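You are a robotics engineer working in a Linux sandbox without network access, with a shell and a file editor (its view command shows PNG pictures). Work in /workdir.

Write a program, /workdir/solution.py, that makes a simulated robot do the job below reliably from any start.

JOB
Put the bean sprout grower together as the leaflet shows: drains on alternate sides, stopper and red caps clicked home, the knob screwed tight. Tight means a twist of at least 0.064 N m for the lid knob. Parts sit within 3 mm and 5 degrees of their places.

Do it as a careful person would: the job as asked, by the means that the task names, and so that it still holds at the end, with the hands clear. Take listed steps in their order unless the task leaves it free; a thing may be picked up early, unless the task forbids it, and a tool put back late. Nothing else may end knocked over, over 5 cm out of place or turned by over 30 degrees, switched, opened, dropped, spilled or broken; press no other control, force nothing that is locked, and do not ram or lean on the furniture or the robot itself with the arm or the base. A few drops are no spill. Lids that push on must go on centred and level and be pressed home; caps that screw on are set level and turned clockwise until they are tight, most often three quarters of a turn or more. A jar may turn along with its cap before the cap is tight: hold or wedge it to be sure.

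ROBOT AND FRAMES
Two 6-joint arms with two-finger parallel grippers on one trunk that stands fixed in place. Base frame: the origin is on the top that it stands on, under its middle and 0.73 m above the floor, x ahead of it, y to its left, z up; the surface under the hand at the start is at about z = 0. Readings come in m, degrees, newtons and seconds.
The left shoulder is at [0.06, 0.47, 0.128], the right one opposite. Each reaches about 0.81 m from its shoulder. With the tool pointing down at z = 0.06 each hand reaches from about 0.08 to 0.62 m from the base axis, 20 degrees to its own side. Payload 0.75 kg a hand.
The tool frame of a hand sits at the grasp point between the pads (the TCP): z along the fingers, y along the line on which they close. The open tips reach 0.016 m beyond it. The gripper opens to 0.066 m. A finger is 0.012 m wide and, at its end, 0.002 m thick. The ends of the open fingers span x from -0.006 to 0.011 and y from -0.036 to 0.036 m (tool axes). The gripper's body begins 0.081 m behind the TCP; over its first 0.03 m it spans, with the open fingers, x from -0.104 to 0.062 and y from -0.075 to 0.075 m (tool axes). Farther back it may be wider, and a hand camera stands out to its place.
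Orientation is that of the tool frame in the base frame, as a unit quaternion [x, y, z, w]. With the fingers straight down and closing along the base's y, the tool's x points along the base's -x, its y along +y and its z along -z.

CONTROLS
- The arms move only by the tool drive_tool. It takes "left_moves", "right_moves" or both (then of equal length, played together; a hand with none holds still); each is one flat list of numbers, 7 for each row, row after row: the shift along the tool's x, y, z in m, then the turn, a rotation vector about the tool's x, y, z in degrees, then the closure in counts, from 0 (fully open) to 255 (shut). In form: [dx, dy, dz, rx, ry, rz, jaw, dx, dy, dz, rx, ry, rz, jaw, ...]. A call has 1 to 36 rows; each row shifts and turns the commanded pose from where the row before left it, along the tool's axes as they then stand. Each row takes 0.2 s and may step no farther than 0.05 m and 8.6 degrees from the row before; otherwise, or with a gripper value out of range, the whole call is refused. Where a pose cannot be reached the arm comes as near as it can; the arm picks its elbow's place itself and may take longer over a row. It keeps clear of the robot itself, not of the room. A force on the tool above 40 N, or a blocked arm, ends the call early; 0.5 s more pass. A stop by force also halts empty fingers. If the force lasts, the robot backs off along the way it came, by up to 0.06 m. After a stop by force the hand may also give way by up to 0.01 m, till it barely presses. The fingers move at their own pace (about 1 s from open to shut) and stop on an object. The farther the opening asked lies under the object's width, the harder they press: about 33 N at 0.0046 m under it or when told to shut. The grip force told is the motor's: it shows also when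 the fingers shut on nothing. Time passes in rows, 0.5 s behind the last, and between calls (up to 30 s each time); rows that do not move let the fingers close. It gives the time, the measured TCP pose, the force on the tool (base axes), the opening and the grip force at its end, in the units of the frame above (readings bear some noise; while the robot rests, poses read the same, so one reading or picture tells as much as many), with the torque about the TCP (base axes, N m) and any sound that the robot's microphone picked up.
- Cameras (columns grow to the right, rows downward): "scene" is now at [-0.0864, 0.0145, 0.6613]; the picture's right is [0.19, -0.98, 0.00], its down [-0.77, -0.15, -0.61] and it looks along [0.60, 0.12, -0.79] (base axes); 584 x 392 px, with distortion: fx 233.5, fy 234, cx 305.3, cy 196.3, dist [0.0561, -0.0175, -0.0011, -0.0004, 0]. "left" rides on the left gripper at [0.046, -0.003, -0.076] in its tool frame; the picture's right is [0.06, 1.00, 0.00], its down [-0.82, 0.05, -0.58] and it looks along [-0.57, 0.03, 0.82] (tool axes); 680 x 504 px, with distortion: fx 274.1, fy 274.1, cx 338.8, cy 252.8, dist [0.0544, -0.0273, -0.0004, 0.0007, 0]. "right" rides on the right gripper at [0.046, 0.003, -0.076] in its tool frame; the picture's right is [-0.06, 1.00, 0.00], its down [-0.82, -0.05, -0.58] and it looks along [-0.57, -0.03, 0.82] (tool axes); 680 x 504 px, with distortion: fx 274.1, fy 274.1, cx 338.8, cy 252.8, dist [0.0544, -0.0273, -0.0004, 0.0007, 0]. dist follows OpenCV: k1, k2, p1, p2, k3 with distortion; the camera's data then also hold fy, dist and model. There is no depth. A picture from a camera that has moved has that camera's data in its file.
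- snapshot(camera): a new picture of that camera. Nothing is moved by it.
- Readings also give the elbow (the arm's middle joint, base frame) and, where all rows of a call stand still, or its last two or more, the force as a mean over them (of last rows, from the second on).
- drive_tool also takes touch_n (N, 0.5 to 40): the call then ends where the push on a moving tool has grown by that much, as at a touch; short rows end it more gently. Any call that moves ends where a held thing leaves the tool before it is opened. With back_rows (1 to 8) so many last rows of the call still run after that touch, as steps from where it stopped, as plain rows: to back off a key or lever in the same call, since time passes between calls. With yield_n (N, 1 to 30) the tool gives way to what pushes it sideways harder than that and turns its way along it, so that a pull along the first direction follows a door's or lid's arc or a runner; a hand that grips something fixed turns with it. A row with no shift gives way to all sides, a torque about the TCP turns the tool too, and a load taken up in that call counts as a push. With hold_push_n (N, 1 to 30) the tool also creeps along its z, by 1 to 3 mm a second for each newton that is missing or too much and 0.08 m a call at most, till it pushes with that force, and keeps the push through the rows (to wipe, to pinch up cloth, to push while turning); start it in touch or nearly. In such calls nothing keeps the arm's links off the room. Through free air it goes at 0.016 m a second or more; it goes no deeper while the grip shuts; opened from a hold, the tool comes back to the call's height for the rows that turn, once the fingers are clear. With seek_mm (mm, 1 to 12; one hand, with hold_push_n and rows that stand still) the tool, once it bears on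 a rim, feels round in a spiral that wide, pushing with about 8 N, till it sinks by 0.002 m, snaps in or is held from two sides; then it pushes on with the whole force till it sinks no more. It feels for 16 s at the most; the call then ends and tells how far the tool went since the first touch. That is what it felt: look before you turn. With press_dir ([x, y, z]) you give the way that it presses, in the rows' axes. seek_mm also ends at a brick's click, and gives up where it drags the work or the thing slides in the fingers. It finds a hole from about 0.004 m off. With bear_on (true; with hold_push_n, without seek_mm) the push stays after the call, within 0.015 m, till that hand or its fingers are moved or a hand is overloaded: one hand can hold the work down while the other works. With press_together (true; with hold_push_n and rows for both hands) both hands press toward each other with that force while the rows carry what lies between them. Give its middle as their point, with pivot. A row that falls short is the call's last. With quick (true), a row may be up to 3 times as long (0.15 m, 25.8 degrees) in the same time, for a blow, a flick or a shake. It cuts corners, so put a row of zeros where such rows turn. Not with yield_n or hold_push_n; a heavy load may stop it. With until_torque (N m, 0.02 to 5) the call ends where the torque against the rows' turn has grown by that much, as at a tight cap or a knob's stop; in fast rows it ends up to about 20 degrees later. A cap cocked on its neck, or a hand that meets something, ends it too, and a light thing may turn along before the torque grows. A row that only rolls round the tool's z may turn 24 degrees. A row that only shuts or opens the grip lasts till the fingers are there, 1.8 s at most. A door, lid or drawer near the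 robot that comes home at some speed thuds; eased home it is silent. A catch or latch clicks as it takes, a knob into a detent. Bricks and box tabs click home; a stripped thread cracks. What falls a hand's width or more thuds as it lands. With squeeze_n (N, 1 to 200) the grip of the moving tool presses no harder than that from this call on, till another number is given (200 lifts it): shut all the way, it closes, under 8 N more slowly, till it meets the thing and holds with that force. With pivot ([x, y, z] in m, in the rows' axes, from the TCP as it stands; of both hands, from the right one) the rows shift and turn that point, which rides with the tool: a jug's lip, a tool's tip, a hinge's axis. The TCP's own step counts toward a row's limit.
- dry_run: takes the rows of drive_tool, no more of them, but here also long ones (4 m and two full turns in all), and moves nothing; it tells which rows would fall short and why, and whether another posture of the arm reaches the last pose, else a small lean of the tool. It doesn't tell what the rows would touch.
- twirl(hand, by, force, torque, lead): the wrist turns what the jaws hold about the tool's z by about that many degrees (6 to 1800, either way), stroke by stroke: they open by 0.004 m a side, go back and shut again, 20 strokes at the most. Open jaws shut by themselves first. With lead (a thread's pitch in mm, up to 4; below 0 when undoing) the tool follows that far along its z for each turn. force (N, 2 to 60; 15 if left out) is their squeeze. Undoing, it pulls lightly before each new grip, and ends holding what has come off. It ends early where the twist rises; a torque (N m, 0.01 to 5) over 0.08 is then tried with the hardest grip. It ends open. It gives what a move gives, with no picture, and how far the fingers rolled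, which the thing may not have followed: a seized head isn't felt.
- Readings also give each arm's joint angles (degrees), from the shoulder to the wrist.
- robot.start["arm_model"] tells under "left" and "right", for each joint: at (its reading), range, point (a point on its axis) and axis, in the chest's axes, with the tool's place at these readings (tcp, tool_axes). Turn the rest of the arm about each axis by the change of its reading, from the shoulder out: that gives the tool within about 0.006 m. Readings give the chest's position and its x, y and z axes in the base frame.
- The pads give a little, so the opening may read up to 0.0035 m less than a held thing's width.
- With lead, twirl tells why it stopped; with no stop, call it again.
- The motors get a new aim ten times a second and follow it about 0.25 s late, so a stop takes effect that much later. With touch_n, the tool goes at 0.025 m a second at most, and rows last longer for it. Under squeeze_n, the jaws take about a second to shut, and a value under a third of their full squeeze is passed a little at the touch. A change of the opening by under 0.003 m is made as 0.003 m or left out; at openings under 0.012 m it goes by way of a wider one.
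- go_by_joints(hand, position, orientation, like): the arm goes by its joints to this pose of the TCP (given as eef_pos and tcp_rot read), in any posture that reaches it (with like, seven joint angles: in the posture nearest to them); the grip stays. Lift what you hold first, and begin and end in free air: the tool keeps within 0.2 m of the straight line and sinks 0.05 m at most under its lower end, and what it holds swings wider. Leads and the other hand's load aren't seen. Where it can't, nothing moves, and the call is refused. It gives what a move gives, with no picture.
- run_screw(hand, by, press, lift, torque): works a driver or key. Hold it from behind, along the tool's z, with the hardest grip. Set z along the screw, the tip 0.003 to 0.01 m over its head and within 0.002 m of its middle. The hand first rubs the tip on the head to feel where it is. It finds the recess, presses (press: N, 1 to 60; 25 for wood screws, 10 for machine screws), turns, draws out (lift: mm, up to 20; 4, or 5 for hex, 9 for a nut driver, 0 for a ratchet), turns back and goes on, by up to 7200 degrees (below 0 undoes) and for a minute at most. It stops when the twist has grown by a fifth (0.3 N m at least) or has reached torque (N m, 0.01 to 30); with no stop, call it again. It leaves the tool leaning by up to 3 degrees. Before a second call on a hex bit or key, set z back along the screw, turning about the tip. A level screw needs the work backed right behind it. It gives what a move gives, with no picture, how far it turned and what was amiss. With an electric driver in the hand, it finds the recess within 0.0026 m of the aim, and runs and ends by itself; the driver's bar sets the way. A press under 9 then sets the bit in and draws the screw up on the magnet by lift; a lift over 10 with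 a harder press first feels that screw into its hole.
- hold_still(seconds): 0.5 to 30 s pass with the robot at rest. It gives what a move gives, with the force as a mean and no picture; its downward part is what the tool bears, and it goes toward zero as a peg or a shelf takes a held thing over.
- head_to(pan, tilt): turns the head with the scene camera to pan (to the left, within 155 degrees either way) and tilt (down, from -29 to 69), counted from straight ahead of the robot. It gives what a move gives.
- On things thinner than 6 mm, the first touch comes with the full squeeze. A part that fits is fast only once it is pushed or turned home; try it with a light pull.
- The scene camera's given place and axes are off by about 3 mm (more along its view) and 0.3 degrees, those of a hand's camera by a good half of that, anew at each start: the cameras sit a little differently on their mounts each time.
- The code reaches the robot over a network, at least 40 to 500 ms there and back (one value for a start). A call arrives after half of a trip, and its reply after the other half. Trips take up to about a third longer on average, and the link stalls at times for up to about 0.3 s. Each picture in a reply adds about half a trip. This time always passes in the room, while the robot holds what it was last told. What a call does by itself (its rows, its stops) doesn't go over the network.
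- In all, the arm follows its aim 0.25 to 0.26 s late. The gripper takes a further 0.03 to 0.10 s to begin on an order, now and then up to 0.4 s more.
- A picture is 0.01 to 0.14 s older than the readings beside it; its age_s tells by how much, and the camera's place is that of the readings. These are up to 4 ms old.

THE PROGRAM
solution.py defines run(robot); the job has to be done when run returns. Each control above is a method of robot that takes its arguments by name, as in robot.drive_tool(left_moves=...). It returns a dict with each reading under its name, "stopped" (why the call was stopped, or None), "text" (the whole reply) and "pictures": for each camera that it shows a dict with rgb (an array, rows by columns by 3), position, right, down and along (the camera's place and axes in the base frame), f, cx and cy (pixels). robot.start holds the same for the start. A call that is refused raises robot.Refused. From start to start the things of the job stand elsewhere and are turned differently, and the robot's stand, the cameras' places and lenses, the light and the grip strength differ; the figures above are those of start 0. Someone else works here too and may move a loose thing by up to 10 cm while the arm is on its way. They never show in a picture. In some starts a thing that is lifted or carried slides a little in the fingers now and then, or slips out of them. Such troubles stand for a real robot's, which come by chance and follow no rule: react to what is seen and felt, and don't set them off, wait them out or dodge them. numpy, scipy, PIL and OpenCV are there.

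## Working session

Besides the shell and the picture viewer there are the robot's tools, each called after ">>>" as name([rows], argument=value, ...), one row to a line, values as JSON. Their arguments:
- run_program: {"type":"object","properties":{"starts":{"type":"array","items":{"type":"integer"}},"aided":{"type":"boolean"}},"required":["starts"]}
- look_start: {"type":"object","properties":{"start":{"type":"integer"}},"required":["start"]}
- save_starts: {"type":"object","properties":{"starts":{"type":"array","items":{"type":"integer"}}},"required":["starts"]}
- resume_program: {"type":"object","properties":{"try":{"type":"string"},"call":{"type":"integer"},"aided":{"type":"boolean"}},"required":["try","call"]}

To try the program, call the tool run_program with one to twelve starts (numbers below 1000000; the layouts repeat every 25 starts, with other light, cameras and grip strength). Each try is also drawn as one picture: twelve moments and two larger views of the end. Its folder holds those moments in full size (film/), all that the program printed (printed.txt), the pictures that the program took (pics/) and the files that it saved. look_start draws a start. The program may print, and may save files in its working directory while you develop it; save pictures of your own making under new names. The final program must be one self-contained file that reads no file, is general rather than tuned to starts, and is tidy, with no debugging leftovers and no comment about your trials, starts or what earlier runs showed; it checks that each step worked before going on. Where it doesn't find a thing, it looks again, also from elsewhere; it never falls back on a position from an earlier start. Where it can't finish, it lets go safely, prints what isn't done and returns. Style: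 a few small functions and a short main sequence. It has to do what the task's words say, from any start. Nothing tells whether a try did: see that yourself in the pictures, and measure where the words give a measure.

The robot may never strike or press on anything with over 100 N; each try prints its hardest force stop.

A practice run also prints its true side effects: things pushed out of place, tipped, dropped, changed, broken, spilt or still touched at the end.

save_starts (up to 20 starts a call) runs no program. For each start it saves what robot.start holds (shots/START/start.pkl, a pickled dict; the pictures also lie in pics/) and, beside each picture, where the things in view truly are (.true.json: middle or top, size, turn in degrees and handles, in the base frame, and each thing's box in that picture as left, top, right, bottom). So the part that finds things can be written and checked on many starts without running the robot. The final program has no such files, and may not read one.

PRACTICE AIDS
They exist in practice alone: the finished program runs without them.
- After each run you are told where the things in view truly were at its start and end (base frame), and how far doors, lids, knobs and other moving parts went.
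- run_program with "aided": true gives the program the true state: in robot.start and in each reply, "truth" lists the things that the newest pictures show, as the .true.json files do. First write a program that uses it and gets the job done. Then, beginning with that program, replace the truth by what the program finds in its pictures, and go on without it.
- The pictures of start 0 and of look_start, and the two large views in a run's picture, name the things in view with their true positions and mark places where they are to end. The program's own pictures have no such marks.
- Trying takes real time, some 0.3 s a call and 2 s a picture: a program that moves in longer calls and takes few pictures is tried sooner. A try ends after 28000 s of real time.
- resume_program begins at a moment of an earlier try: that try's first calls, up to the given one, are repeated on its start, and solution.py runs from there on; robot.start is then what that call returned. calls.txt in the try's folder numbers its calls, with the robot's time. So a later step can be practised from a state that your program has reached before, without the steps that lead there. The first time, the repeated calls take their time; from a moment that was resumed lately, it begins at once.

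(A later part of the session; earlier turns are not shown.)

```bash
cd /workdir/src; cat a_geometry.py b_shapes.py c_vision.py
```

```text
"""Puts the bean sprout grower together. Lengths are in mm and angles in degrees."""
import contextlib
import itertools

import cv2
import numpy as np
from scipy.optimize import least_squares
from scipy.spatial.transform import Rotation

inv, norm = np.linalg.inv, np.linalg.norm


# ---------------------------------------------------------------- poses

def pose(x=0.0, y=0.0, z=0.0, rx=0.0, ry=0.0, rz=0.0):
    """The 4 x 4 matrix of a shift and a rotation vector."""
    T = np.eye(4)
    T[:3, :3] = cv2.Rodrigues(np.radians([rx, ry, rz]))[0]
    T[:3, 3] = x, y, z
    return T


def vector(T):
    """The shift and the rotation vector of a pose."""
    return np.r_[T[:3, 3], Rotation.from_matrix(T[:3, :3]).as_rotvec(degrees=True)]


def carry(T, points):
    return points @ T[:3, :3].T + T[:3, 3]


def carry_balls(T, balls):
    return np.c_[carry(T, balls[:, :3]), balls[:, 3]]


def yaw_of(T):
    return np.degrees(np.arctan2(T[1, 0] - T[0, 1], T[0, 0] + T[1, 1]))


def tilt_of(T):
    return np.degrees(np.arccos(np.clip(T[2, 2], -1, 1)))


def level(T, z=0.0):
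    """The pose set upright at a height."""
    return pose(T[0, 3], T[1, 3], z, rz=yaw_of(T))


def facing(T):
    """A square part's pose, counted so that its x points to the robot's right."""
    return T @ pose(rz=90 * round((-90 - yaw_of(T)) / 90))


def apart(A, B):
    """The distance of two poses over the table."""
    return norm(A[:2, 3] - B[:2, 3])




# ---------------------------------------------------------------- shapes

class Sweep:
    """A profile of (offset, height) corners, swept round a rounded rectangle."""

    def __init__(self, half, radius, profile, centre=(0, 0)):
        self.core = np.ones(2) * half - radius
        self.radius, self.centre = radius, np.array(centre, float)
        self.profile = np.array(profile, float)
        step = np.diff(self.profile, axis=0)
        self.faces = np.c_[step[:, 1], -step[:, 0]] / norm(step, axis=1)[:, None]

    def offset(self, P):
        d = abs(P[..., :2] - self.centre) - self.core
        return norm(np.maximum(d, 0), axis=-1) + np.minimum(d.max(-1), 0) - self.radius

    def distance(self, P):
        """How far points are from it; all that lies under its walls counts as solid."""
        offset, top = self.offset(P), self.profile[:, 1].max()
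        if self.profile[-1, 1] < top:
            offset = np.maximum(offset, self.profile[-2, 0] - offset)
        d = np.stack([offset, P[..., 2] - top], -1)
        return norm(np.maximum(d, 0), axis=-1) + np.minimum(d.max(-1), 0)

    def inside(self, P):
        offset = self.offset(P)
        hit = np.zeros(offset.shape, bool)
        for (o0, z0), (o1, z1) in zip(self.profile, self.profile[1:]):
            if z0 != z1:
                t = (P[..., 2] - z0) / (z1 - z0)
                hit ^= (t >= 0) & (t < 1) & (offset < o0 + t * (o1 - o0))
        return hit

    def outline(self):
        """Points of the rectangle's core and the outward normals there."""
        points, normals = [], []
        for k in range(4):
            out = np.array([np.cos(k * np.pi / 2), np.sin(k * np.pi / 2)])
            along = np.array([-out[1], out[0]])
            reach, length = self.core[k % 2], self.core[1 - k % 2]
            count = int(length / 2.2)
            for t in (np.arange(count) + 0.5) / max(count, 1) * 2 - 1:
                points.append(out * reach + along * length * t)
                normals.append(out)
            count = min(int(self.radius), 4) if length else min(int(2 * self.radius), 14)
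            for a in (np.arange(count) + 0.5) / max(count, 1) * np.pi / 2:
                points.append(out * reach + along * length)
                normals.append(out * np.cos(a) + along * np.sin(a))
        return np.array(points) + self.centre, np.array(normals)

    def rings(self):
        """For each convex corner of the profile: its points and the normals of both faces."""
        core, out = self.outline()
        ones = np.ones(len(core))
        for (offset, z), a, b in zip(self.profile[1:], self.faces, self.faces[1:]):
            if a[0] * b[1] - a[1] * b[0] > 0:
                yield (np.c_[core + out * (self.radius + offset), z * ones],
                       np.c_[out * a[0], a[1] * ones], np.c_[out * b[0], b[1] * ones],
                       np.c_[-out[:, 1], out[:, 0], 0 * ones],
                       ones * (min(a[0], b[0]) >= 0))

    def flanks(self, eye):
        """The upright outlines of the rounded corners as seen from the eye."""
        walls = [(a, b) for a, b in zip(self.profile, self.profile[1:])
                 if a[0] == b[0] and b[1] > a[1] + 2]
        for signs in itertools.product((-1, 1), repeat=2):
            axis = self.centre + self.core * signs
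            view = eye[:2] - axis
            for ((offset, z0), (_, z1)), side in itertools.product(walls, (-1, 1)):
                radius = self.radius + offset
                angle = np.arctan2(view[1], view[0]) + side * np.arccos(min(1, radius / norm(view)))
                out = np.array([np.cos(angle), np.sin(angle)])
                if norm(view) > 1.3 * radius and min(out * signs) > 0:
                    for z in np.linspace(z0, z1, 4 + int((z1 - z0) / 4))[1:-1]:
                        yield (*(axis + out * radius), z, 0, 0, 1, *-out, 0, 2)


class Shape:
    """A kind of part, with its origin under its middle and its x toward the drain or notch."""

    def __init__(self, name, colour, half, height, sweeps, handle=(), hole=(), rim=9):
        self.name, self.colour, self.half, self.height = name, colour, half, height
        self.sweeps, self.handle, self.rim, self.round = sweeps, list(handle), rim, half < 20
        self.reach = np.hypot(1.42 * half, height) + 3
        self.waist = np.mean([sweep.profile[:, 1].max() for sweep in sweeps]) * 0.6
        rings = [np.concatenate(column) for column in zip(*(r for s in sweeps for r in s.rings()))]
        points, a, b = rings[:3]
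        free = ~self.inside(points + 0.5 * (a - b)) & ~self.inside(points + 0.5 * (b - a))
        holes = [(*ring, outer + 1) for sweep in hole for *ring, outer in sweep.rings()]
        rings = [[column[free] for column in rings]] + holes
        self.ring = [np.concatenate(column) for column in zip(*rings)]
        spread = [0] if self.round else np.linspace(20 - half, half - 20, 4)
        self.balls = np.array([(x, y, 18, 20) for x in spread for y in spread], float)

    def inside(self, P):
        return np.any([sweep.inside(P) for sweep in self.sweeps + self.handle], axis=0)

    def distance(self, P):
        return np.min([sweep.distance(P) for sweep in self.sweeps + self.handle], axis=0)

    def edges(self, eye):
        """Rows of point, tangent, way to the lit side and rank: 0 crease, 1 inner and 2 outer contour."""
        points, a, b, tangent, outer = self.ring
        view = (eye - points) / norm(eye - points, axis=1)[:, None]
        fa, fb = (a * view).sum(1), (b * view).sum(1)
        contour = fa * fb < 0
        crease = (np.minimum(fa, fb) > 0.15) & (a[:, 2] > 0.99) & (abs(b[:, 2]) < 0.01)
        inward = np.where(contour[:, None], -(a + b), -b)
        rows = np.c_[points, tangent, inward, (1 + outer) * contour][contour | crease]
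        flanks = [row for sweep in self.sweeps for row in sweep.flanks(eye)]
        return np.vstack([rows] + flanks)


def block(z0, z1, bevel=0.0):
    """The profile of a plain block, with a bevel round its top."""
    top = [(0, z1 - bevel), (-bevel, z1)] if bevel else [(0, z1)]
    return [(-1, z0), (0, z0)] + top + [(-bevel - 1, z1)]


def tray_shape(name, colour):
    shell = Sweep(62, 12, [(-4, 0), (-4, 7), (0, 7), (0, 44), (-3, 44), (-3, 8), (-4, 8)])
    return Shape(name, colour, 62, 44, [shell], rim=3)


PIPE_X, FLOOR, NESTING = 36.0, 8.0, 6.0
BASIN = Shape("basin", "cream", 68, 55, [
    Sweep(68, 18, [(-1, 0), (0, 0), (0, 55), (-8.7, 55), (-8.7, 12.6), (-10, 12.6)])],
    hole=[Sweep(9, 9, [(1, 12.6), (0, 12.6), (0, 3)])])
GREEN = tray_shape("green tray", "green")
BLUE = tray_shape("blue tray", "blue")
TRAYS = GREEN, BLUE
MESH = Shape("mesh", "white", 56, 24, [
    Sweep((39, 56), 0, block(0, 5.3), (-17, 0)),
    Sweep((17, 21.5), 0, block(0, 5.3), (39, 34.5)),
    Sweep((17, 21.5), 0, block(0, 5.3), (39, -34.5))], handle=[Sweep((18, 3.5), 0, block(5, 25))])
LID = Shape("lid", "green", 62, 36, [
    Sweep(62, 12, [(-4, 0), (-4, 6), (0, 6), (0, 10), (-2, 12), (-3, 12)])],
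    handle=[Sweep(13, 13, block(12, 25)), Sweep(5, 5, block(24, 37))])
COVER = Shape("lid with its knob", "green", 62, 49, LID.sweeps, handle=[Sweep(16, 16, block(12, 50))])
CAP = Shape("cap", "red", 9, 24, [Sweep(9, 9, block(0, 24, 2.5))])
KNOB = Shape("knob", "wood", 15, 25, [Sweep(15, 15, block(0, 25, 3))])
STOPPER = Shape("stopper", "black", 14, 34, [
    Sweep(7, 7, block(0, 8.5)), Sweep(14, 14, block(8.5, 12)), Sweep(6.5, 6.5, block(12, 34, 1.5))], rim=0)


class Fingers:
    """The room that a hand's fingers and body take, in its tool frame, with a margin."""
    reach = 175

    def __init__(self, width):
        self.width = width

    def inside(self, P):
        depth, y = 17 - P[..., 2], abs(P[..., 1]) - self.width / 2
        body = (depth > 98) & (abs(P[..., 0] + 20) < 83) & (abs(P[..., 1]) < 75)
        return body | ((depth > 0) & (depth < 100) & (abs(P[..., 0]) < np.minimum(7 + 0.3 * depth, 26))
                       & (y > 0.08 * depth) & (y < 3.5 + 0.45 * depth))


# ---------------------------------------------------------------- vision


TABLE_RGB = np.array([0.70, 0.55, 0.36], np.float32)
TINTS = {"white": lambda r, g, b: np.minimum(r, b),
         "cream": lambda r, g, b: np.minimum(r, b),
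         "green": lambda r, g, b: 2.5 * np.maximum(g - np.maximum(0.9 * r, b), -0.03),
         "blue": lambda r, g, b: 2 * np.maximum(b - np.maximum(0.8 * r, 0.9 * g), -0.05),
         "red": lambda r, g, b: np.maximum(r - 1.3 * g, -0.03),
         "wood": lambda r, g, b: np.maximum(6 * (r - 1.1 * g - 0.26 * b) / (r + g + b + 0.2), -0.1),
         "black": lambda r, g, b: 2 * np.maximum(b - 0.8 * r - 0.25 * g, -0.19)}
HUES = {"white": lambda r, g, b: (b > 0.62 * r) & (r > 0.95 * g) & (r > 0.33),
        "cream": lambda r, g, b: (b > 0.565 * r) & (b < 0.8 * r) & (r > g) & (r > 0.3),
        "green": lambda r, g, b: (g > 1.1 * r) & (g > 1.15 * b),
        "blue": lambda r, g, b: (b > 1.2 * r) & (b > 1.1 * g) & (b > 0.1),
        "red": lambda r, g, b: (r > 1.75 * g) & (r > 0.2),
        "wood": lambda r, g, b: (r > 1.36 * g) & (r < 1.7 * g) & (r > 0.25),
        "black": lambda r, g, b: (g < 0.27) & (b > (0.35 + 1.5 * g) * r) & (b < 1.35 * r) & (r > 0.9 * g)}


class Picture:
    """A picture whose colours are balanced on the table, and where it was taken from."""

    def __init__(self, shot, place, gains):
        self.shot, self.place = shot, place
        self.rgb = shot["rgb"].astype(np.float32) / 255 * gains
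        self.smooth = cv2.GaussianBlur(self.rgb, (0, 0), 0.7)
        self.size = np.array(self.rgb.shape[1::-1])
        self.tints = {}

    def project(self, P):
        """The pixels of points given in the camera's frame."""
        shot = self.shot
        z = np.maximum(P[..., 2], 1)
        x, y = P[..., 0] / z, P[..., 1] / z
        k1, k2, p1, p2 = shot["dist"][:4]
        r = np.minimum(x * x + y * y, 2.6)
        d = 1 + k1 * r + k2 * r * r
        return np.stack([shot["f"] * (x * d + 2 * p1 * x * y + p2 * (r + 2 * x * x)) + shot["cx"],
                         shot["fy"] * (y * d + p1 * (r + 2 * y * y) + 2 * p2 * x * y) + shot["cy"]], -1)

    def pixels(self, P):
        return self.project(carry(inv(self.place), P))

    def shows(self, uv, margin=4):
        return ((uv > margin) & (uv < self.size - 1 - margin)).all(-1)

    def tint(self, colour, closing=1):
        """An image that is high where a colour is well lit, with holes up to a size closed."""
        if (colour, closing) not in self.tints:
            image = TINTS[colour](*cv2.split(self.smooth))
            disc = cv2.getStructuringElement(cv2.MORPH_ELLIPSE, (closing, closing))
            self.tints[colour, closing] = cv2.morphologyEx(image, cv2.MORPH_CLOSE, disc)
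        return self.tints[colour, closing]

    def has(self, colour, uv):
        """Whether the pixels are of a colour."""
        return HUES[colour](*np.moveaxis(sample(self.smooth, uv), -1, 0))


def sample(image, uv):
    flat = uv.reshape(-1, uv.shape[-2], 2).astype(np.float32)
    values = cv2.remap(image, flat, None, cv2.INTER_LINEAR, borderMode=cv2.BORDER_REPLICATE)
    return values.reshape(uv.shape[:-1] + image.shape[2:])


def camera_place(shot):
    """Where the robot reckons that a picture was taken from."""
    T = pose(*np.multiply(shot["position"], 1000))
    T[:3, :3] = Rotation.from_matrix(np.c_[shot["right"], shot["down"], shot["along"]]).as_matrix()
    return T


def table_gains(shot):
    """The channel gains that give the table its usual colour."""
    picture = Picture(shot, camera_place(shot), 1)
    uv = picture.pixels(np.mgrid[80:500:6, -400:400:6, 0:1].reshape(3, -1).T)
    rgb = sample(picture.rgb, uv[picture.shows(uv)]) + 0.01
    wooden = (rgb[:, 0] > 1.25 * rgb[:, 2]) & (rgb[:, 0] > rgb[:, 1]) & (rgb[:, 0] < 1.7 * rgb[:, 1])
    return TABLE_RGB / np.median(rgb[wooden], axis=0)


def hidden(points, eye, solids):
    """Which points have one of the (shape, pose) solids between them and the eye."""
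    length = norm(eye - points, axis=1)
    way = (eye - points) / length[:, None]
    hit = np.zeros(len(points), bool)
    for shape, T in solids:
        nearest, reach = ((T[:3, 3] - points) * way).sum(1), shape.reach
        near = (norm(np.cross(T[:3, 3] - points, way), axis=1) < reach) & (nearest > -reach) & ~hit
        if near.any():
            steps = np.maximum(nearest[near] - reach, 1.5)[:, None] + np.arange(0, 2 * reach, 2.5)
            steps = np.minimum(steps, length[near, None] - 10)
            path = points[near, None] + way[near, None] * steps[..., None]
            hit[near] = shape.inside(carry(inv(T), path)).any(1)
    return hit


def seen_edges(picture, shape, T, solids):
    """A part's edge points in view, their pixels' normals toward its lit side and the outer ones."""
    eye, view = picture.place[:3, 3], inv(picture.place) @ T
    own_eye = carry(inv(T), eye)
    rows = shape.edges(own_eye)
    points, tangent, inward, rank = rows[:, :3], rows[:, 3:6], rows[:, 6:9], rows[:, 9]
    uv = picture.project(carry(view, points))
    along = picture.project(carry(view, points + 0.1 * tangent)) - uv
    normal = np.c_[along[:, 1], -along[:, 0]] / (norm(along, axis=1)[:, None] + 1e-9)
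    normal *= np.sign(((picture.project(carry(view, points + 0.1 * inward)) - uv) * normal).sum(1))[:, None]
    keep = picture.shows(uv) & (carry(view, points)[:, 2] > 30)
    keep &= (rank == 2) | (shape.rim * scale_at(picture, T) > 3.5 - 1.2 * rank)
    keep[keep] = ~hidden(carry(T, (points - 0.3 * inward)[keep]), eye, [(shape, T)] + solids)
    if shape is STOPPER:
        beside = points - inward
        beyond = beside + 50 * (beside - own_eye) / norm(beside - own_eye, axis=1)[:, None]
        keep &= ~hidden(beyond, own_eye, [(shape, np.eye(4))])
    return points[keep], normal[keep], rank[keep] == 2


def scale_at(picture, T):
    """Pixels per mm at a pose."""
    return picture.shot["f"] / max((inv(picture.place) @ T)[2, 3], 40)


def tint_for(picture, shape, T):
    closing = 2 * int(4.5 * scale_at(picture, T) + 0.5) + 1 if shape is MESH else 1
    return picture.tint(shape.colour, closing)


def shifted(points, steps):
    """The points under each of many poses, given as vectors."""
    turns = Rotation.from_rotvec(steps[:, 3:], degrees=True).as_matrix()
    return points @ turns.transpose(0, 2, 1) + steps[:, None, :3]


def contrast(image, uv, normal, width):
    """How clearly the image steps up across each point, from -1 to 1."""
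    if width > 1.5:
        image = cv2.blur(image, (2 * int(width * 0.7) + 1,) * 2)
    step = sample(image, uv + width * normal) - sample(image, uv - width * normal)
    if image.ndim == 3:
        step = norm(step, axis=-1)
    return step / (abs(step) + 0.1)


def anneal(score, spread, reach):
    """The best of random steps within a spread, drawn ever closer; reach is their size in pixels."""
    random = np.random.default_rng(0)
    best, size = np.zeros((1, 6)), 1.0
    while True:
        steps = best[random.integers(len(best), size=500)] + size * random.normal(size=(500, 6))
        steps = np.r_[best, steps]
        values = score(steps * spread, max(1.5, 0.6 * size * reach)) - 0.002 * (steps ** 2).sum(1)
        best = steps[np.argsort(-values)[:12]]
        size *= 0.6
        if size * reach < 0.6:
            return best[0] * spread


def align(picture, parts, frame, spread, solids):
    """The move, within a spread about a frame, that lays the parts' outlines on the picture's."""
    outlines, reach = [], 0
    for shape, T in parts:
        points, normal, outer = seen_edges(picture, shape, T, solids)
        if outer.sum() >= 10:
            points = carry(inv(frame) @ T, points)
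            outlines.append((tint_for(picture, shape, T), points, normal))
            if shape is not MESH:
                outlines.append((picture.smooth, points, normal))
            lever = np.radians(max(spread[3:])) * norm(points, axis=1).mean()
            reach = max(reach, scale_at(picture, T) * max(*spread[:3], lever))
    if not outlines:
        return np.eye(4)
    view = inv(picture.place) @ frame

    def score(steps, width):
        values = []
        for image, points, normal in outlines:
            use = slice(None, None, 1 + len(points) * len(outlines) // 150)
            uv = picture.project(carry(view, shifted(points[use], steps)))
            values.append(contrast(image, uv, normal[use], width))
        return np.hstack(values).mean(1)

    return frame @ pose(*anneal(score, spread, reach)) @ inv(frame)


def slopes_across(image, uv, normal, reach):
    """The image's slope along each normal, every half pixel within a reach."""
    line = uv[:, None] + np.arange(-reach - 1, reach + 1.01, 0.5)[:, None] * normal[:, None]
    along = np.c_[-normal[:, 1], normal[:, 0]][:, None]
    values = sum(sample(image, line + k * along) for k in (-1, 0, 1)) / 3
    return values[:, 2:] - values[:, :-2]


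def find_steps(picture, shape, T, edges, reach, sharp=False):
    """How far along its normal each edge point finds its step in the picture, and how strong that is."""
    points, normal, _ = edges
    uv = picture.pixels(carry(T, points))
    if sharp and shape is not MESH:
        slope = norm(slopes_across(picture.smooth, uv, normal, reach), axis=2)
    else:
        slope = slopes_across(tint_for(picture, shape, T), uv, normal, reach)
    d = np.arange(-reach, reach + 0.01, 0.5)
    a, b, c = slope[:, :-2], slope[:, 1:-1], slope[:, 2:]
    peaks = b * (b >= a) * (b > c) * np.exp(-0.5 * (d / reach) ** 2)
    i, k = np.arange(len(uv)), peaks.argmax(1)
    bend = np.minimum(a - 2 * b + c, -1e-6)
    return d[k] + 0.25 * np.clip((a - c) / bend, -2, 2)[i, k], peaks[i, k]


class Fit:
    """A part's pose as a picture shows it.

    share is the part of its edges in view that agree, count their number, and score how well
    edges and colour together bear it out."""

    def __init__(self, T, cov, share=0.0, count=0, score=0.0):
        self.T, self.cov, self.share, self.count, self.score = T, cov, share, count, score


def refine(picture, shape, T, prior, spread, solids):
    """Fits a part's edges to a fraction of a pixel, starting at T and keeping near the prior."""
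    pull = np.diag(np.r_[spread, 0.2] ** -2.0)
    for k, reach in enumerate((max(3, 1.5 * scale_at(picture, T)), 2, 2, 1.5, 1.5)):
        if k in (0, 2):
            edges = points, normal, outer = seen_edges(picture, shape, T, solids)
        if outer.sum() < 10:
            return Fit(prior, np.diag(spread ** 2))
        offset, strength = find_steps(picture, shape, T, edges, reach, sharp=k > 1)
        uv = picture.project(carry(inv(picture.place) @ T, shifted(points, 0.01 * np.eye(7, 6, -1))))
        slopes = np.c_[((uv[1:] - uv[0]) * normal).sum(2).T * 100, np.ones(len(points))]
        trust = np.clip(strength / 0.04, 0, 1) ** 2 / 0.6 ** 2
        away, step = np.r_[vector(inv(prior) @ T), 0], np.zeros(7)
        for _ in range(5):
            weighted = slopes.T * trust / (1 + ((offset - slopes @ step) / (0.4 * reach)) ** 2) ** 2
            step = np.linalg.solve(weighted @ slopes + pull, weighted @ offset - pull @ away)
        T = T @ pose(*step[:6])
    crisp = (abs(offset) < 0.8) & (strength > 0.04)
    offset, strength = find_steps(picture, shape, T, edges, 1.5)
    agree = (abs(offset) < 1.2) & (strength > 0.012) | crisp & (shape is not MESH)
    uv, normal = picture.pixels(carry(T, points[outer])), normal[outer]
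    score = (agree.mean() * contrast(tint_for(picture, shape, T), uv, normal, 1.5).mean()
             * picture.has(shape.colour, uv + normal * max(2, 2 * scale_at(picture, T))).mean())
    return Fit(T, inv(weighted @ slopes + pull)[:6, :6], agree.mean(), agree.sum(), score)


def locate(picture, shape, prior, spread, solids=()):
    """Finds a part near a prior pose; spread is the doubt about it along and about its axes."""
    spread, solids = np.array(spread, float), list(solids)
    T = align(picture, [(shape, prior)], prior, spread, solids) @ prior
    return refine(picture, shape, T, prior, spread, solids)


def blobs(picture, shape, count=6):
    """The likeliest places on the table for a part of this size and colour."""
    step, half = (2 if shape.round else 4), shape.half
    grid = np.moveaxis(np.mgrid[-20:600:step, -600:600:step, 0:1][..., 0], 0, -1) + [0, 0, shape.waist]
    uv = picture.pixels(grid)
    top_view = (picture.has(shape.colour, uv) & picture.shows(uv)).astype(np.float32)
    x, y = np.mgrid[-28:29, -28:29] * step
    yaws, scores = np.radians(np.arange(0, 90, 90 if shape.round else 10)), []
    for c, s in zip(np.cos(yaws), np.sin(yaws)):
        out = (np.hypot(x, y) if shape.round else np.maximum(abs(c * x + s * y), abs(c * y - s * x))) - half
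        inner, outer = (out > -25) & (out < 0), (out > 6) & (out < 18)
        scores.append(cv2.filter2D(top_view, -1, inner / inner.sum() - outer / outer.sum()))
    best = np.max(scores, axis=0)
    for _ in range(count):
        i, j = np.unravel_index(best.argmax(), best.shape)
        if best[i, j] > 0.2:
            yield pose(*grid[i, j, :2], rz=np.degrees(yaws[np.argmax([score[i, j] for score in scores])]))
        best[norm(grid - grid[i, j], axis=2) < 1.3 * half + 4] = 0


def search(picture, shape, solids):
    """All parts of a kind that the picture shows standing on the table, the clearest first."""
    spread = (4, 4, 0.7, 0.3, 0.3, 0.1) if shape.round else (8, 8, 2, 0.3, 0.3, 6)
    turns = (0, 90, 180, 270) if shape is MESH else (0,)
    fits = [max((locate(picture, shape, T @ pose(rz=turn), spread, solids) for turn in turns),
                key=lambda fit: fit.score) for T in blobs(picture, shape)]
    clear = [fit for fit in fits if fit.score > 0.22 and fit.count > (30 if shape.round else 60)]
    return sorted(clear, key=lambda fit: -fit.score)


def pipe_turn(picture, shape, T, solids):
    """The quarter turn that brings a tray's x axis onto its drain pipe, if one spot stands out."""
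    grey = np.log(picture.smooth.sum(2) + 0.15)
    detail = abs(grey - cv2.GaussianBlur(grey, (0, 0), max(1.5, 2 * scale_at(picture, T))))
    marks = {}
    for turn in (0, 90, 180, 270):
        pipe = T @ pose(rz=turn) @ pose(PIPE_X)
        top = carry(pipe, np.mgrid[-4:5, -4:5, 21:25:3].reshape(3, -1).T)
        room = carry(pipe, np.mgrid[-7:8:7, -7:8:7, 21:22].reshape(3, -1).T)
        if not hidden(room, picture.place[:3, 3], [(shape, T)] + solids).any():
            marks[turn] = sample(detail, picture.pixels(top)).mean()
    note("  pipe marks", {k: int(v * 1000) for k, v in marks.items()})
    ranked = sorted(marks, key=marks.get, reverse=True)
    if len(ranked) > 2 and marks[ranked[0]] > max(0.035, 1.6 * marks[ranked[1]]):
        return ranked[0]
    return None
```

```bash
cd /workdir/src; cat d_kinematics.py e_arm.py; cat ../dev/logger.py ../dev/m.py ../dev/k3.py
```

```text
# ---------------------------------------------------------------- kinematics and calibration

SHOULDERS = {"left": np.array([60, 470, 128.0]), "right": np.array([60, -470, 128.0])}
UPPER_ARM, FOREARM, HAND = np.array([60, 0, 300.0]), 300.0, 200.0
TOOL_AXES = np.array([[0, 0, 1.0], [0, 1, 0], [-1, 0, 0]])


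def spin(axis, angle):
    c, s = np.cos(np.radians(angle)), np.sin(np.radians(angle))
    i, j = (axis + 1) % 3, (axis + 2) % 3
    R = np.eye(3)
    R[i, i], R[i, j], R[j, i], R[j, j] = c, -s, s, c
    return R


def forward(side, joints):
    """The tool's pose at these joint angles."""
    R = spin(2, joints[0]) @ spin(1, joints[1])
    elbow = SHOULDERS[side] + R @ UPPER_ARM
    R = R @ spin(1, joints[2] - 90)
    wrist = elbow + FOREARM * R[:, 0]
    R = R @ spin(0, joints[3]) @ spin(1, joints[4]) @ spin(0, joints[5])
    T = np.eye(4)
    T[:3, :3], T[:3, 3] = R @ TOOL_AXES, wrist + HAND * R[:, 0]
    return T


def backward(side, T):
    """The joint angles, with the elbow up, that bring the tool to a pose or as near as can be."""
    w = T[:3, 3] - HAND * T[:3, 2] - SHOULDERS[side]
    upper, span, crook = norm(UPPER_ARM), norm(w), np.arctan2(UPPER_ARM[0], UPPER_ARM[2])
    lift = np.arccos(np.clip((upper ** 2 + span ** 2 - FOREARM ** 2) / (2 * upper * span), -1, 1))
    bend = np.arccos(np.clip((upper ** 2 + FOREARM ** 2 - span ** 2) / (2 * upper * FOREARM), -1, 1))
    waist, shoulder, elbow = np.degrees([np.arctan2(w[1], w[0]),
                                         np.arctan2(norm(w[:2]), w[2]) - lift - crook,
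                                         np.pi - bend + crook])
    M = (spin(2, waist) @ spin(1, shoulder + elbow - 90)).T @ T[:3, :3] @ TOOL_AXES.T
    wrist = np.arctan2(M[1, 0], -M[2, 0]), np.arccos(np.clip(M[0, 0], -1, 1)), np.arctan2(M[0, 1], M[0, 2])
    return np.r_[waist, shoulder, elbow, np.degrees(wrist)]


def tool_reading(reply, side):
    T = pose(*np.multiply(reply[side + "_eef_pos"], 1000))
    T[:3, :3] = Rotation.from_quat(reply[side + "_tcp_rot"]).as_matrix()
    return T


class Camera:
    """The scene camera, which truly sits a little off its given place."""
    doubt = np.array([4, 4, 6, 0.4, 0.4, 0.4])

    def __init__(self, robot, name):
        self.robot, self.name = robot, name
        self.gains = table_gains(robot.start["pictures"][name])
        self.errors = np.zeros(len(self.doubt))

    def true_place(self, given, errors):
        return given @ pose(*errors)

    def picture(self, shot=None):
        shot = shot or self.robot.snapshot(camera=self.name)["pictures"][self.name]
        return Picture(shot, self.true_place(camera_place(shot), self.errors), self.gains)


class HandCamera(Camera):
    """A hand's camera. Its errors are the arm's: of the joints, of the base and of the tool."""
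    doubt = np.array([3, 3, 3, 3, 3, 3, 6, 6, 6, 2, 2, 2, 0.2, 0.2, 0.2])

    def __init__(self, robot, name):
        super().__init__(robot, name)
        self.mount = inv(tool_reading(robot.start, name)) @ camera_place(robot.start["pictures"][name])

    def true_place(self, given, errors):
        joints = backward(self.name, given @ inv(self.mount)) + errors[:6]
        return pose(*errors[6:9]) @ forward(self.name, joints) @ pose(*errors[9:]) @ self.mount

    def true_tool(self, joints):
        """Where the fingers truly are when the joints read so."""
        return pose(*self.errors[6:9]) @ forward(self.name, joints + self.errors[:6])

    def joints_for(self, T):
        return backward(self.name, pose(*-self.errors[6:9]) @ T) - self.errors[:6]


class Part:
    """A part, its pose as last seen and the height of what it stands on."""

    def __init__(self, shape, T):
        self.shape, self.T, self.z = shape, T if shape is MESH else facing(T), 0.0
        self.home, self.drain_known, self.in_the_way, self.tried, self.last_look = self.T, False, False, [], None

    def gap(self, balls):
        """The gap between the part and the nearest of some balls, if that is near."""
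        if (norm(balls[:, :3] - self.T[:3, 3], axis=1) - balls[:, 3]).min() > 2 * self.shape.half + 30:
            return np.inf
        return (self.shape.distance(carry(inv(self.T), balls[:, :3])) - balls[:, 3]).min()


class Sighting:
    """A part on the table as one picture shows it, for the calibration."""

    def __init__(self, camera, picture, part, fit):
        self.camera, self.part, self.given = camera, part, camera_place(picture.shot)
        self.view = inv(picture.place) @ fit.T
        floor = np.diag([0.6, 0.6, 0.8, 0.5, 0.5, 0.25]) ** 2 * max(1, norm(self.view[:3, 3]) / 220) ** 2
        self.weight = inv(np.linalg.cholesky(4 * fit.cov + floor))


def calibrate(sightings):
    """Adjusts the cameras' errors and the parts' places on the table till the sightings agree."""
    cameras = list(dict.fromkeys(s.camera for s in sightings))
    parts = list(dict.fromkeys(s.part for s in sightings))
    starts = [c.errors for c in cameras] + [np.r_[p.T[:2, 3], yaw_of(p.T)] for p in parts]
    cuts = np.cumsum([len(values) for values in starts])[:-1]

    def misses(x):
        values = dict(zip(cameras + parts, np.split(x, cuts)))
        back = {p: inv(pose(*values[p][:2], rz=values[p][2])) for p in parts}
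        places, out = {}, [values[c] / c.doubt for c in cameras]
        for s in sightings:
            key = s.given.tobytes()
            if key not in places:
                places[key] = s.camera.true_place(s.given, values[s.camera])
            miss = s.weight @ vector(back[s.part] @ places[key] @ s.view)
            out.append(miss / (1 + miss @ miss / 16) ** 0.25)
        return np.concatenate(out)

    found = np.split(least_squares(misses, np.concatenate(starts), max_nfev=8, ftol=1e-3).x, cuts)
    for camera, errors in zip(cameras, found):
        camera.errors = errors
    for part, (x, y, yaw) in zip(parts, found[len(cameras):]):
        part.T = pose(x, y, rz=yaw)


def sight_parts(camera, picture, parts, spread, solids):
    """Sightings of the square parts, in a picture whose place is in doubt by a spread."""
    square = [p for p in parts if not p.shape.round]
    move = align(picture, [(p.shape, p.T) for p in square], picture.place, np.array(spread), solids)
    picture.place = inv(move) @ picture.place
    solids = [(shape, inv(move) @ T) for shape, T in solids]
    for part in square:
        others = solids + [(p.shape, p.T) for p in square if p is not part]
        fit = locate(picture, part.shape, part.T, (4, 4, 4, 2, 2, 2), others)
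        down = picture.place[2, 3] / norm((picture.place - part.T)[:3, 3])
        if fit.share > 0.7 and fit.count > 50 and down > 0.45:
            yield Sighting(camera, picture, part, fit)


# ---------------------------------------------------------------- arms

OPEN = 66.0
TIGHT = 0.12  # N m
STIFFNESS = 4.5  # N m a degree, of the shoulder and the elbow
SHOULDER, WRIST = np.eye(6)[1], np.eye(6)[3:]
DOWN = pose(ry=180)
JOINT_LIMITS = np.array([[-170, -95, 30, -140, 15, -168], [170, 66, 165, 140, 118, 168]])


def hand_spheres(width):
    """Balls (x, y, z, radius) in the tool frame that fill a hand."""
    fingers = [(2, side * (width / 2 + y), z, r) for side in (-1, 1)
               for y, z, r in ((0, 10, 6), (3, -4, 10), (7, -28, 17), (10, -56, 26))]
    return np.array(fingers + [(-6, -48, -102, 33), (-6, 48, -102, 33), (-6, 0, -102, 33), (48, 0, -90, 17),
                               (-55, 0, -118, 36), (-90, 0, -118, 36), (0, 0, -155, 45), (0, 0, -210, 50)])


class Trouble(Exception):
    """A step has not worked, and may be tried again."""


class Stopped(Trouble):
    """A move has ended early."""

    def __init__(self, message, reason):
        super().__init__(message)
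        self.reason = reason


class Unreachable(Trouble):
    """No hand can both take a part and put it in its place."""


class Stuck(Exception):
    """The job cannot be finished."""


class Arm:
    """An arm that is led in true poses, making up for the friction in its joints.

    A joint stays put while its command lies within a band round its reading, so each is
    commanded to the edge of that band in the way it is to go. The bands are learnt as it moves."""

    def __init__(self, robot, side):
        self.robot, self.side, self.camera = robot, side, HandCamera(robot, side)
        self.band = np.array([[-0.18, -1.1, -0.9, -0.1, -0.3, -0.13], [0.18, 0.15, -0.1, 0.1, 0.2, 0.13]])
        self.opening, self.load, self.grip, self.snapped = OPEN, None, None, False
        self.read(robot.start)
        self.command = self.joints

    def read(self, reply):
        self.joints = backward(self.side, tool_reading(reply, self.side))
        self.width, self.posture = reply[self.side + "_grip_width"] * 1000, reply[self.side + "_joint angles"]
        self.snapped |= "snap" in reply["text"]
        return reply

    @property
    def tool(self):
        return self.camera.true_tool(self.joints)

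    def fingers(self):
        return Fingers(self.width), self.tool

    def spheres(self, joints, width=None):
        """The hand and the forearm at these joint angles, as balls in the base frame."""
        T, balls = self.camera.true_tool(joints), hand_spheres(self.opening if width is None else width)
        elbow = SHOULDERS[self.side] + spin(2, joints[0]) @ spin(1, joints[1]) @ UPPER_ARM
        forearm = np.linspace(T[:3, 3] - HAND * T[:3, 2], elbow, 6)[1:]
        return np.r_[carry_balls(T, balls), np.c_[forearm, np.full(5, 40)]]

    def loaded(self, joints):
        """The arm's balls together with some for the part that it holds."""
        if self.load is None:
            return self.spheres(joints)
        T = self.camera.true_tool(joints) @ self.grip
        return np.r_[self.spheres(joints), carry_balls(T, self.load.shape.balls)]

    def margins(self, T):
        """How far each joint stays from its limits with the tool at a pose."""
        joints = self.camera.joints_for(T)
        return np.minimum(joints - JOINT_LIMITS[0], JOINT_LIMITS[1] - joints)

    def within_reach(self, T):
        """A tool pose, leant about its TCP as far as the elbow's limit demands."""
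        axis = np.cross((0, 0, 1), -carry(inv(T), SHOULDERS[self.side]))
        for _ in range(25):
            if self.margins(T)[2] < -4:
                T = T @ pose(0, 0, 0, *axis / norm(axis))
        return T

    def line(self, start, goal, step):
        """Joint angles along a straight line of the tool from one set of them to another."""
        a, b = self.camera.true_tool(start), self.camera.true_tool(goal)
        count = int(max(norm((a - b)[:3, 3]) / step, norm(vector(inv(a) @ b)[3:]) / 8,
                        abs(goal - start).max() / 8)) + 1
        path = []
        for t in np.arange(1, count + 1) / count:
            T = self.camera.true_tool(start + t * (goal - start))
            T[:3, 3] = (a + t * (b - a))[:3, 3]
            path.append(np.clip(self.camera.joints_for(T), JOINT_LIMITS[0] - 5, JOINT_LIMITS[1] + 5))
        return path

    def send(self, commands, **options):
        """Plays commanded joint angles as rows."""
        jaw = float(np.clip((OPEN - self.opening) / OPEN * 255, 0, 255))
        rows = []
        for command in commands:
            step = inv(forward(self.side, self.command)) @ forward(self.side, command)
            shift, turn = np.split(vector(step), 2)
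            count = int(max(norm(shift) / 49.5, norm(turn) / 8.5)) + 1
            for k in range(count):
                back = pose(0, 0, 0, *(-turn * k / count))[:3, :3]
                rows.append([*(back @ shift / count / 1000), *(turn / count), jaw])
            self.command = command
        for first in range(0, len(rows), 36):
            moves = {self.side + "_moves": np.ravel(rows[first:first + 36]).tolist()}
            reply = self.read(self.robot.drive_tool(**moves, **options))
            if reply["stopped"] or "out of reach" in reply["text"]:
                self.command = self.joints
                if "pose is now the measured one" not in reply["text"]:
                    self.rest()
                raise Stopped(f"the {self.side} arm has not got there", reply["stopped"] or "")
        return reply

    def rest(self):
        """Commands the arm to where it is, so that the rows to come start from a known pose."""
        T = forward(self.side, self.joints)
        self.command = self.joints
        with contextlib.suppress(self.robot.Refused):
            self.read(self.robot.go_by_joints(hand=self.side, position=(T[:3, 3] / 1000).tolist(),
                                              orientation=Rotation.from_matrix(T[:3, :3]).as_quat().tolist(),
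                                              like=list(self.posture)))

    def follow(self, path, learn=0.3):
        """Leads the joints along a path. The bands are shifted by a share of what they then fall short."""
        at, way, lead = self.joints, np.zeros(6), self.command - self.joints
        commands = []
        for joints in path + path[-1:]:
            moving = abs(joints - at) > 0.06
            way = np.where(moving, np.sign(joints - at), way)
            lead = np.where(moving, np.where(way > 0, self.band[1], self.band[0]), lead)
            at = np.where(moving, joints, at)
            commands.append(at + lead)
        reply = self.send(commands)
        self.band += learn * np.clip(at - self.joints, -0.6, 0.6) * (3 * abs(way) + [-way, way]) / 4
        return reply

    def lead(self, poses, step, **options):
        """Moves the tool through poses along straight lines."""
        stops = [self.joints] + [self.camera.joints_for(self.within_reach(T)) for T in poses]
        return self.follow([joints for a, b in zip(stops, stops[1:]) for joints in self.line(a, b, step)], **options)

    def move(self, T, step=45, **options):
        return self.lead([T], step, **options)

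    def settle(self, T, within=0.6, tries=5):
        """Moves till the readings put the tool at a pose."""
        for _ in range(tries):
            miss = vector(inv(T) @ self.tool)
            if norm(miss[:3]) < within and norm(miss[3:]) < 0.7 * within:
                return
            self.move(T, 20, learn=0.7)

    def rise(self, T):
        """Lifts the tool to a pose, and again if the readings show it to have stayed low."""
        for _ in range(3):
            if (T - self.tool)[2, 3] > 7:
                self.move(T, 15)

    def centre(self, T):
        """Brings the TCP over a pose by the wrist alone, whose joints have the least friction."""
        for _ in range(4):
            miss = (T - self.tool)[:2, 3]
            if norm(miss) > 1.1:
                slopes = [(self.camera.true_tool(self.joints + turn) - self.tool)[:2, 3] for turn in WRIST[:2]]
                self.follow([self.joints + np.linalg.solve(np.transpose(slopes), miss) @ WRIST[:2]], learn=0.6)

    def set_jaws(self, opening):
        """Opens or shuts the fingers, and waits till they are there or press on something."""
        self.opening = opening
        for _ in range(3):
            if self.send([self.command])[self.side + "_finger_force"] > 15 > opening or abs(self.width - opening) < 2.5:
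                return

    def push(self, depth):
        """Commands the tool deeper than before, so that it presses harder on what it stands on."""
        lead = self.camera.joints_for(pose(z=-depth) @ self.tool) - self.joints
        return self.send([self.command + lead] * 2)

    def twist(self, angle, step):
        """Rolls the tool clockwise. True if what it holds has stopped it by the torque of a tight screw."""
        try:
            self.send([self.command + k * step * WRIST[2] for k in range(1, max(2, int(angle / step) + 1))],
                      until_torque=TIGHT)
        except Stopped as stop:
            return "torque" in stop.reason
        return False

    def bear(self, force):
        """Has the joints press the tool straight down with a force, some 8 N of which their friction takes."""
        drops = np.array([(self.tool - self.camera.true_tool(self.joints + turn))[2, 3] for turn in np.eye(6)])
        return self.send([self.joints + self.band.mean(0) + force * np.degrees(drops / 1000) / STIFFNESS])

    def hold(self, part):
        """Notes how a part, as last seen, lies in the fingers."""
        self.load, self.grip = part, inv(self.tool) @ part.T

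    @property
    def carried(self):
        """The pose of the part in the hand."""
        return self.tool @ self.grip

    def holding_at(self, T):
        """The tool pose that holds the load at a pose."""
        return T @ inv(self.grip)

    def swung(self, joints, z):
        """The joint angles after the shoulder alone has brought the load to a height."""
        for _ in range(3):
            at = (self.camera.true_tool(joints) @ self.grip)[:3, 3]
            joints = joints + SHOULDER * np.degrees((at[2] - z) / norm((at - SHOULDERS[self.side])[:2]))
        return joints

    def landing(self, joints, goal):
        """How the load would miss a goal if the shoulder alone lowered it."""
        return vector(inv(goal) @ self.camera.true_tool(self.swung(joints, goal[2, 3])) @ self.grip)

    def poised(self, goal, gap):
        """The joint angles that hold the load a gap over a goal, a swing of the shoulder away."""
        return self.swung(self.camera.joints_for(self.holding_at(goal)), goal[2, 3] + gap)

    def aim(self, goal, gap, within):
        """Brings the load's landing onto a goal, by the wrist alone when little is left to do."""
        for _ in range(5):
            miss, low = self.landing(self.joints, goal), (self.carried - goal)[2, 3] < gap / 4
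            note("    aim", miss, "gap %.1f" % (self.carried[2, 3] - goal[2, 3]))
            if (abs(miss) < within).all():
                return
            if low or norm(miss[:2]) > 3.5 or (abs(miss[3:5]) > within[3:5]).any():
                self.follow(self.line(self.joints, self.poised(goal, gap + 2 + 2 * low), 10))
            else:
                self.trim(goal, -miss * (abs(miss) > 0.6 * within))

    def trim(self, goal, change):
        """Shifts and turns the load's landing in the plane of a goal, by the wrist alone."""
        miss, planar = self.landing(self.joints, goal), [0, 1, 5]
        slopes = np.transpose([self.landing(self.joints + turn, goal) - miss for turn in WRIST])
        self.follow([self.joints + np.linalg.solve(slopes[planar], change[planar]) @ WRIST])

    def sink(self, z):
        """Lowers the load by the shoulder alone, so that the other joints add no error."""
        goal = self.swung(self.joints, z)
        count = int(abs(self.carried[2, 3] - z) / 3) + 1
        return self.follow(list(np.linspace(self.joints, goal, count + 1)[1:]), learn=0)
# ---- dev logging
import pickle, time, traceback
np.set_printoptions(precision=2,suppress=True,linewidth=170)
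LOG=[]; TRUTH=[]
NOTES=open('notes.txt','w')
def note(*a): print(*a,file=NOTES,flush=True)
NAMES={'drip basin':BASIN,'sprouting tray':GREEN,'watering tray':BLUE,'seed mesh':MESH,'grower lid':LID,'siphon cap':CAP,'lid knob':KNOB,'basin stopper':STOPPER}
class Spy:
    def __init__(s,robot): s._r=robot; s.start=robot.start; s.Refused=robot.Refused; s.n=0; s.bench=None; s._keep('start',{},robot.start)
    def _keep(s,name,kw,r):
        e={k:v for k,v in r.items() if k not in('pictures',)}; e['call']=name; e['kw']=kw; e['n']=s.n; e['tag']=name
        e['pictures']={c:{k:v for k,v in p.items() if k!='rgb'}|{'png':cv2.imencode('.png',p['rgb'][:,:,::-1])[1]} for c,p in r.get('pictures',{}).items()}
        b=getattr(s,'bench',None)
        if b: e['state']=dict(parts=[(p.shape.name,p.T) for p in b.parts],errors={c.name:c.errors for c in(b.head,b.left.camera,b.right.camera)},arms={a.side:(a.joints,a.command,a.band.copy(),a.width) for a in b.arms},zs=[(p.z,p.drain_known,p.home) for p in b.parts],stack=[b.parts.index(p) for p in b.stack if p in b.parts],hands={a.side:(a.opening,a.load and (a.load.shape.name,a.grip,b.parts.index(a.load) if a.load in b.parts else None)) for a in b.arms})
        LOG.append(e)
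        if 'truth' in r: TRUTH[:]=r['truth']
        extra=[l for l in r['text'].split('\n') if not l.startswith(('left_','right_','chest','head','time_s','truth','stops so far')) and 'joints allow' not in l and l.strip()]
        if name not in('start','snapshot') and (r['stopped'] or extra): note('   #',s.n,name,r['stopped'],[x[:300] for x in extra])
    def __getattr__(s,name):
        def call(**kw):
            s.n+=1; r=getattr(s._r,name)(**kw); s._keep(name,kw,r); return r
        return call
def true_near(name,T):
    c=[t for t in TRUTH if NAMES.get(t['name']) is name]
    if not c: return None
    t=min(c,key=lambda t:norm(np.array(t['centre'])*1e3-carry(T,np.array([0,0,name.height/2]))))
    return '<%d %d %d yaw %d tilt %d>'%(*(np.array(t['centre'])*1e3).round(),t['yaw'],t['tilt'])
def dev(main):
    def run(robot):
        spy=Spy(robot)
        try: main(spy)
        except Trouble as t: print('GAVE UP',t); note(traceback.format_exc())
        except Exception: print(traceback.format_exc()[-600:]); note(traceback.format_exc())
        pickle.dump(LOG,open('log.pkl','wb'))
    return run
def restore(robot,run,i):
    import glob
    L=pickle.load(open(glob.glob(f'/workdir/runs/{run}*')[0]+'/log.pkl','rb'))
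    def dec(r):
        for p in r['pictures'].values(): p['rgb']=cv2.imdecode(p['png'],1)[:,:,::-1].copy()
        return r
    now=robot.start; robot.start=dec(L[0]); b=Bench(robot); robot.start=now; LOG[:]=[{k:v for k,v in L[0].items()}]+L[1:i+1]; robot.n=i
    for p in L[0]['pictures'].values(): del p['rgb']
    by={s.name:s for s in KIT}
    first=next(r for r in L[1:] if 'scene' in r['pictures'] and r['call']=='snapshot'); b.overviews.append(b.head.picture(dec(first)['pictures']['scene'])); del first['pictures']['scene']['rgb']
    b.parts=[Part(by[n],T) for n,T in next(r['state']['parts'] for r in L if len(r.get('state',{}).get('parts',[]))>=14)]; b.map_clutter()
    st=L[min(i+1,len(L)-1)]['state']; b.parts=[Part(by[n],T) for n,T in st['parts']]; b.stack=[b.parts[k] for k in st['stack']]
    for p,z,(_,T) in zip(b.parts,st['zs'],st['parts']): p.z,p.drain_known,p.home=z; p.T=T
    for c in(b.head,b.left.camera,b.right.camera): c.errors=st['errors'][c.name]
    st=L[i]['state']
    for a in b.arms:
        a.joints,a.command,a.band,a.width=st['arms'][a.side]; a.opening,load=st['hands'][a.side]; a.load=load and (b.parts[load[2]] if len(load)>2 else min(b.loose(by[load[0]]),key=lambda p:norm((p.T-a.tool@load[1])[:3,3]))); a.grip=load and load[1]
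        if a.side+'_eef_pos' in now: a.read(now)
    robot.bench=b; return b
def auto(robot,*runs):
    import glob
    for d in sum((glob.glob(f'/workdir/runs/{r}*') for r in runs),[]):
        t=robot.start['time_s']
        n=[int(l.split()[0]) for l in open(d+'/calls.txt') if l.split()[0].isdigit() and abs(float(l.split()[1])-t)<0.06 and 'drive' in l]
        if n:
            L=pickle.load(open(d+'/log.pkl','rb'))
            if all(norm(np.subtract(L[n[0]][k],robot.start[k]))<0.003 for k in('left_eef_pos','right_eef_pos')): del L; return restore(robot,d.split('/')[-1],n[0])
    raise Exception('no match %s'%t)
run=dev(run)
def main(robot):
    global let_go
    bench=auto(robot,'034_','031_start312','032_start32')
    plain=let_go; done=[]
    def bad(arm):
        if arm.load is None and not done and abs(arm.width-28)<3:
            done.append(1); T=arm.tool; big=robot.start['time_s']>600
            arm.move(pose(z=14)@T,4); arm.move((pose(12,-8,11)@T@pose(rz=25) if big else pose(3,2,11)@T@pose(rz=7)),4); arm.move(pose(z=-5)@arm.tool,4)
        return plain(arm)
    let_go=bad
    close_up(bench,[p for p in bench.stack if p.shape is BLUE][0])
    print('done'); free_hands(bench)
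run=dev(main)
```

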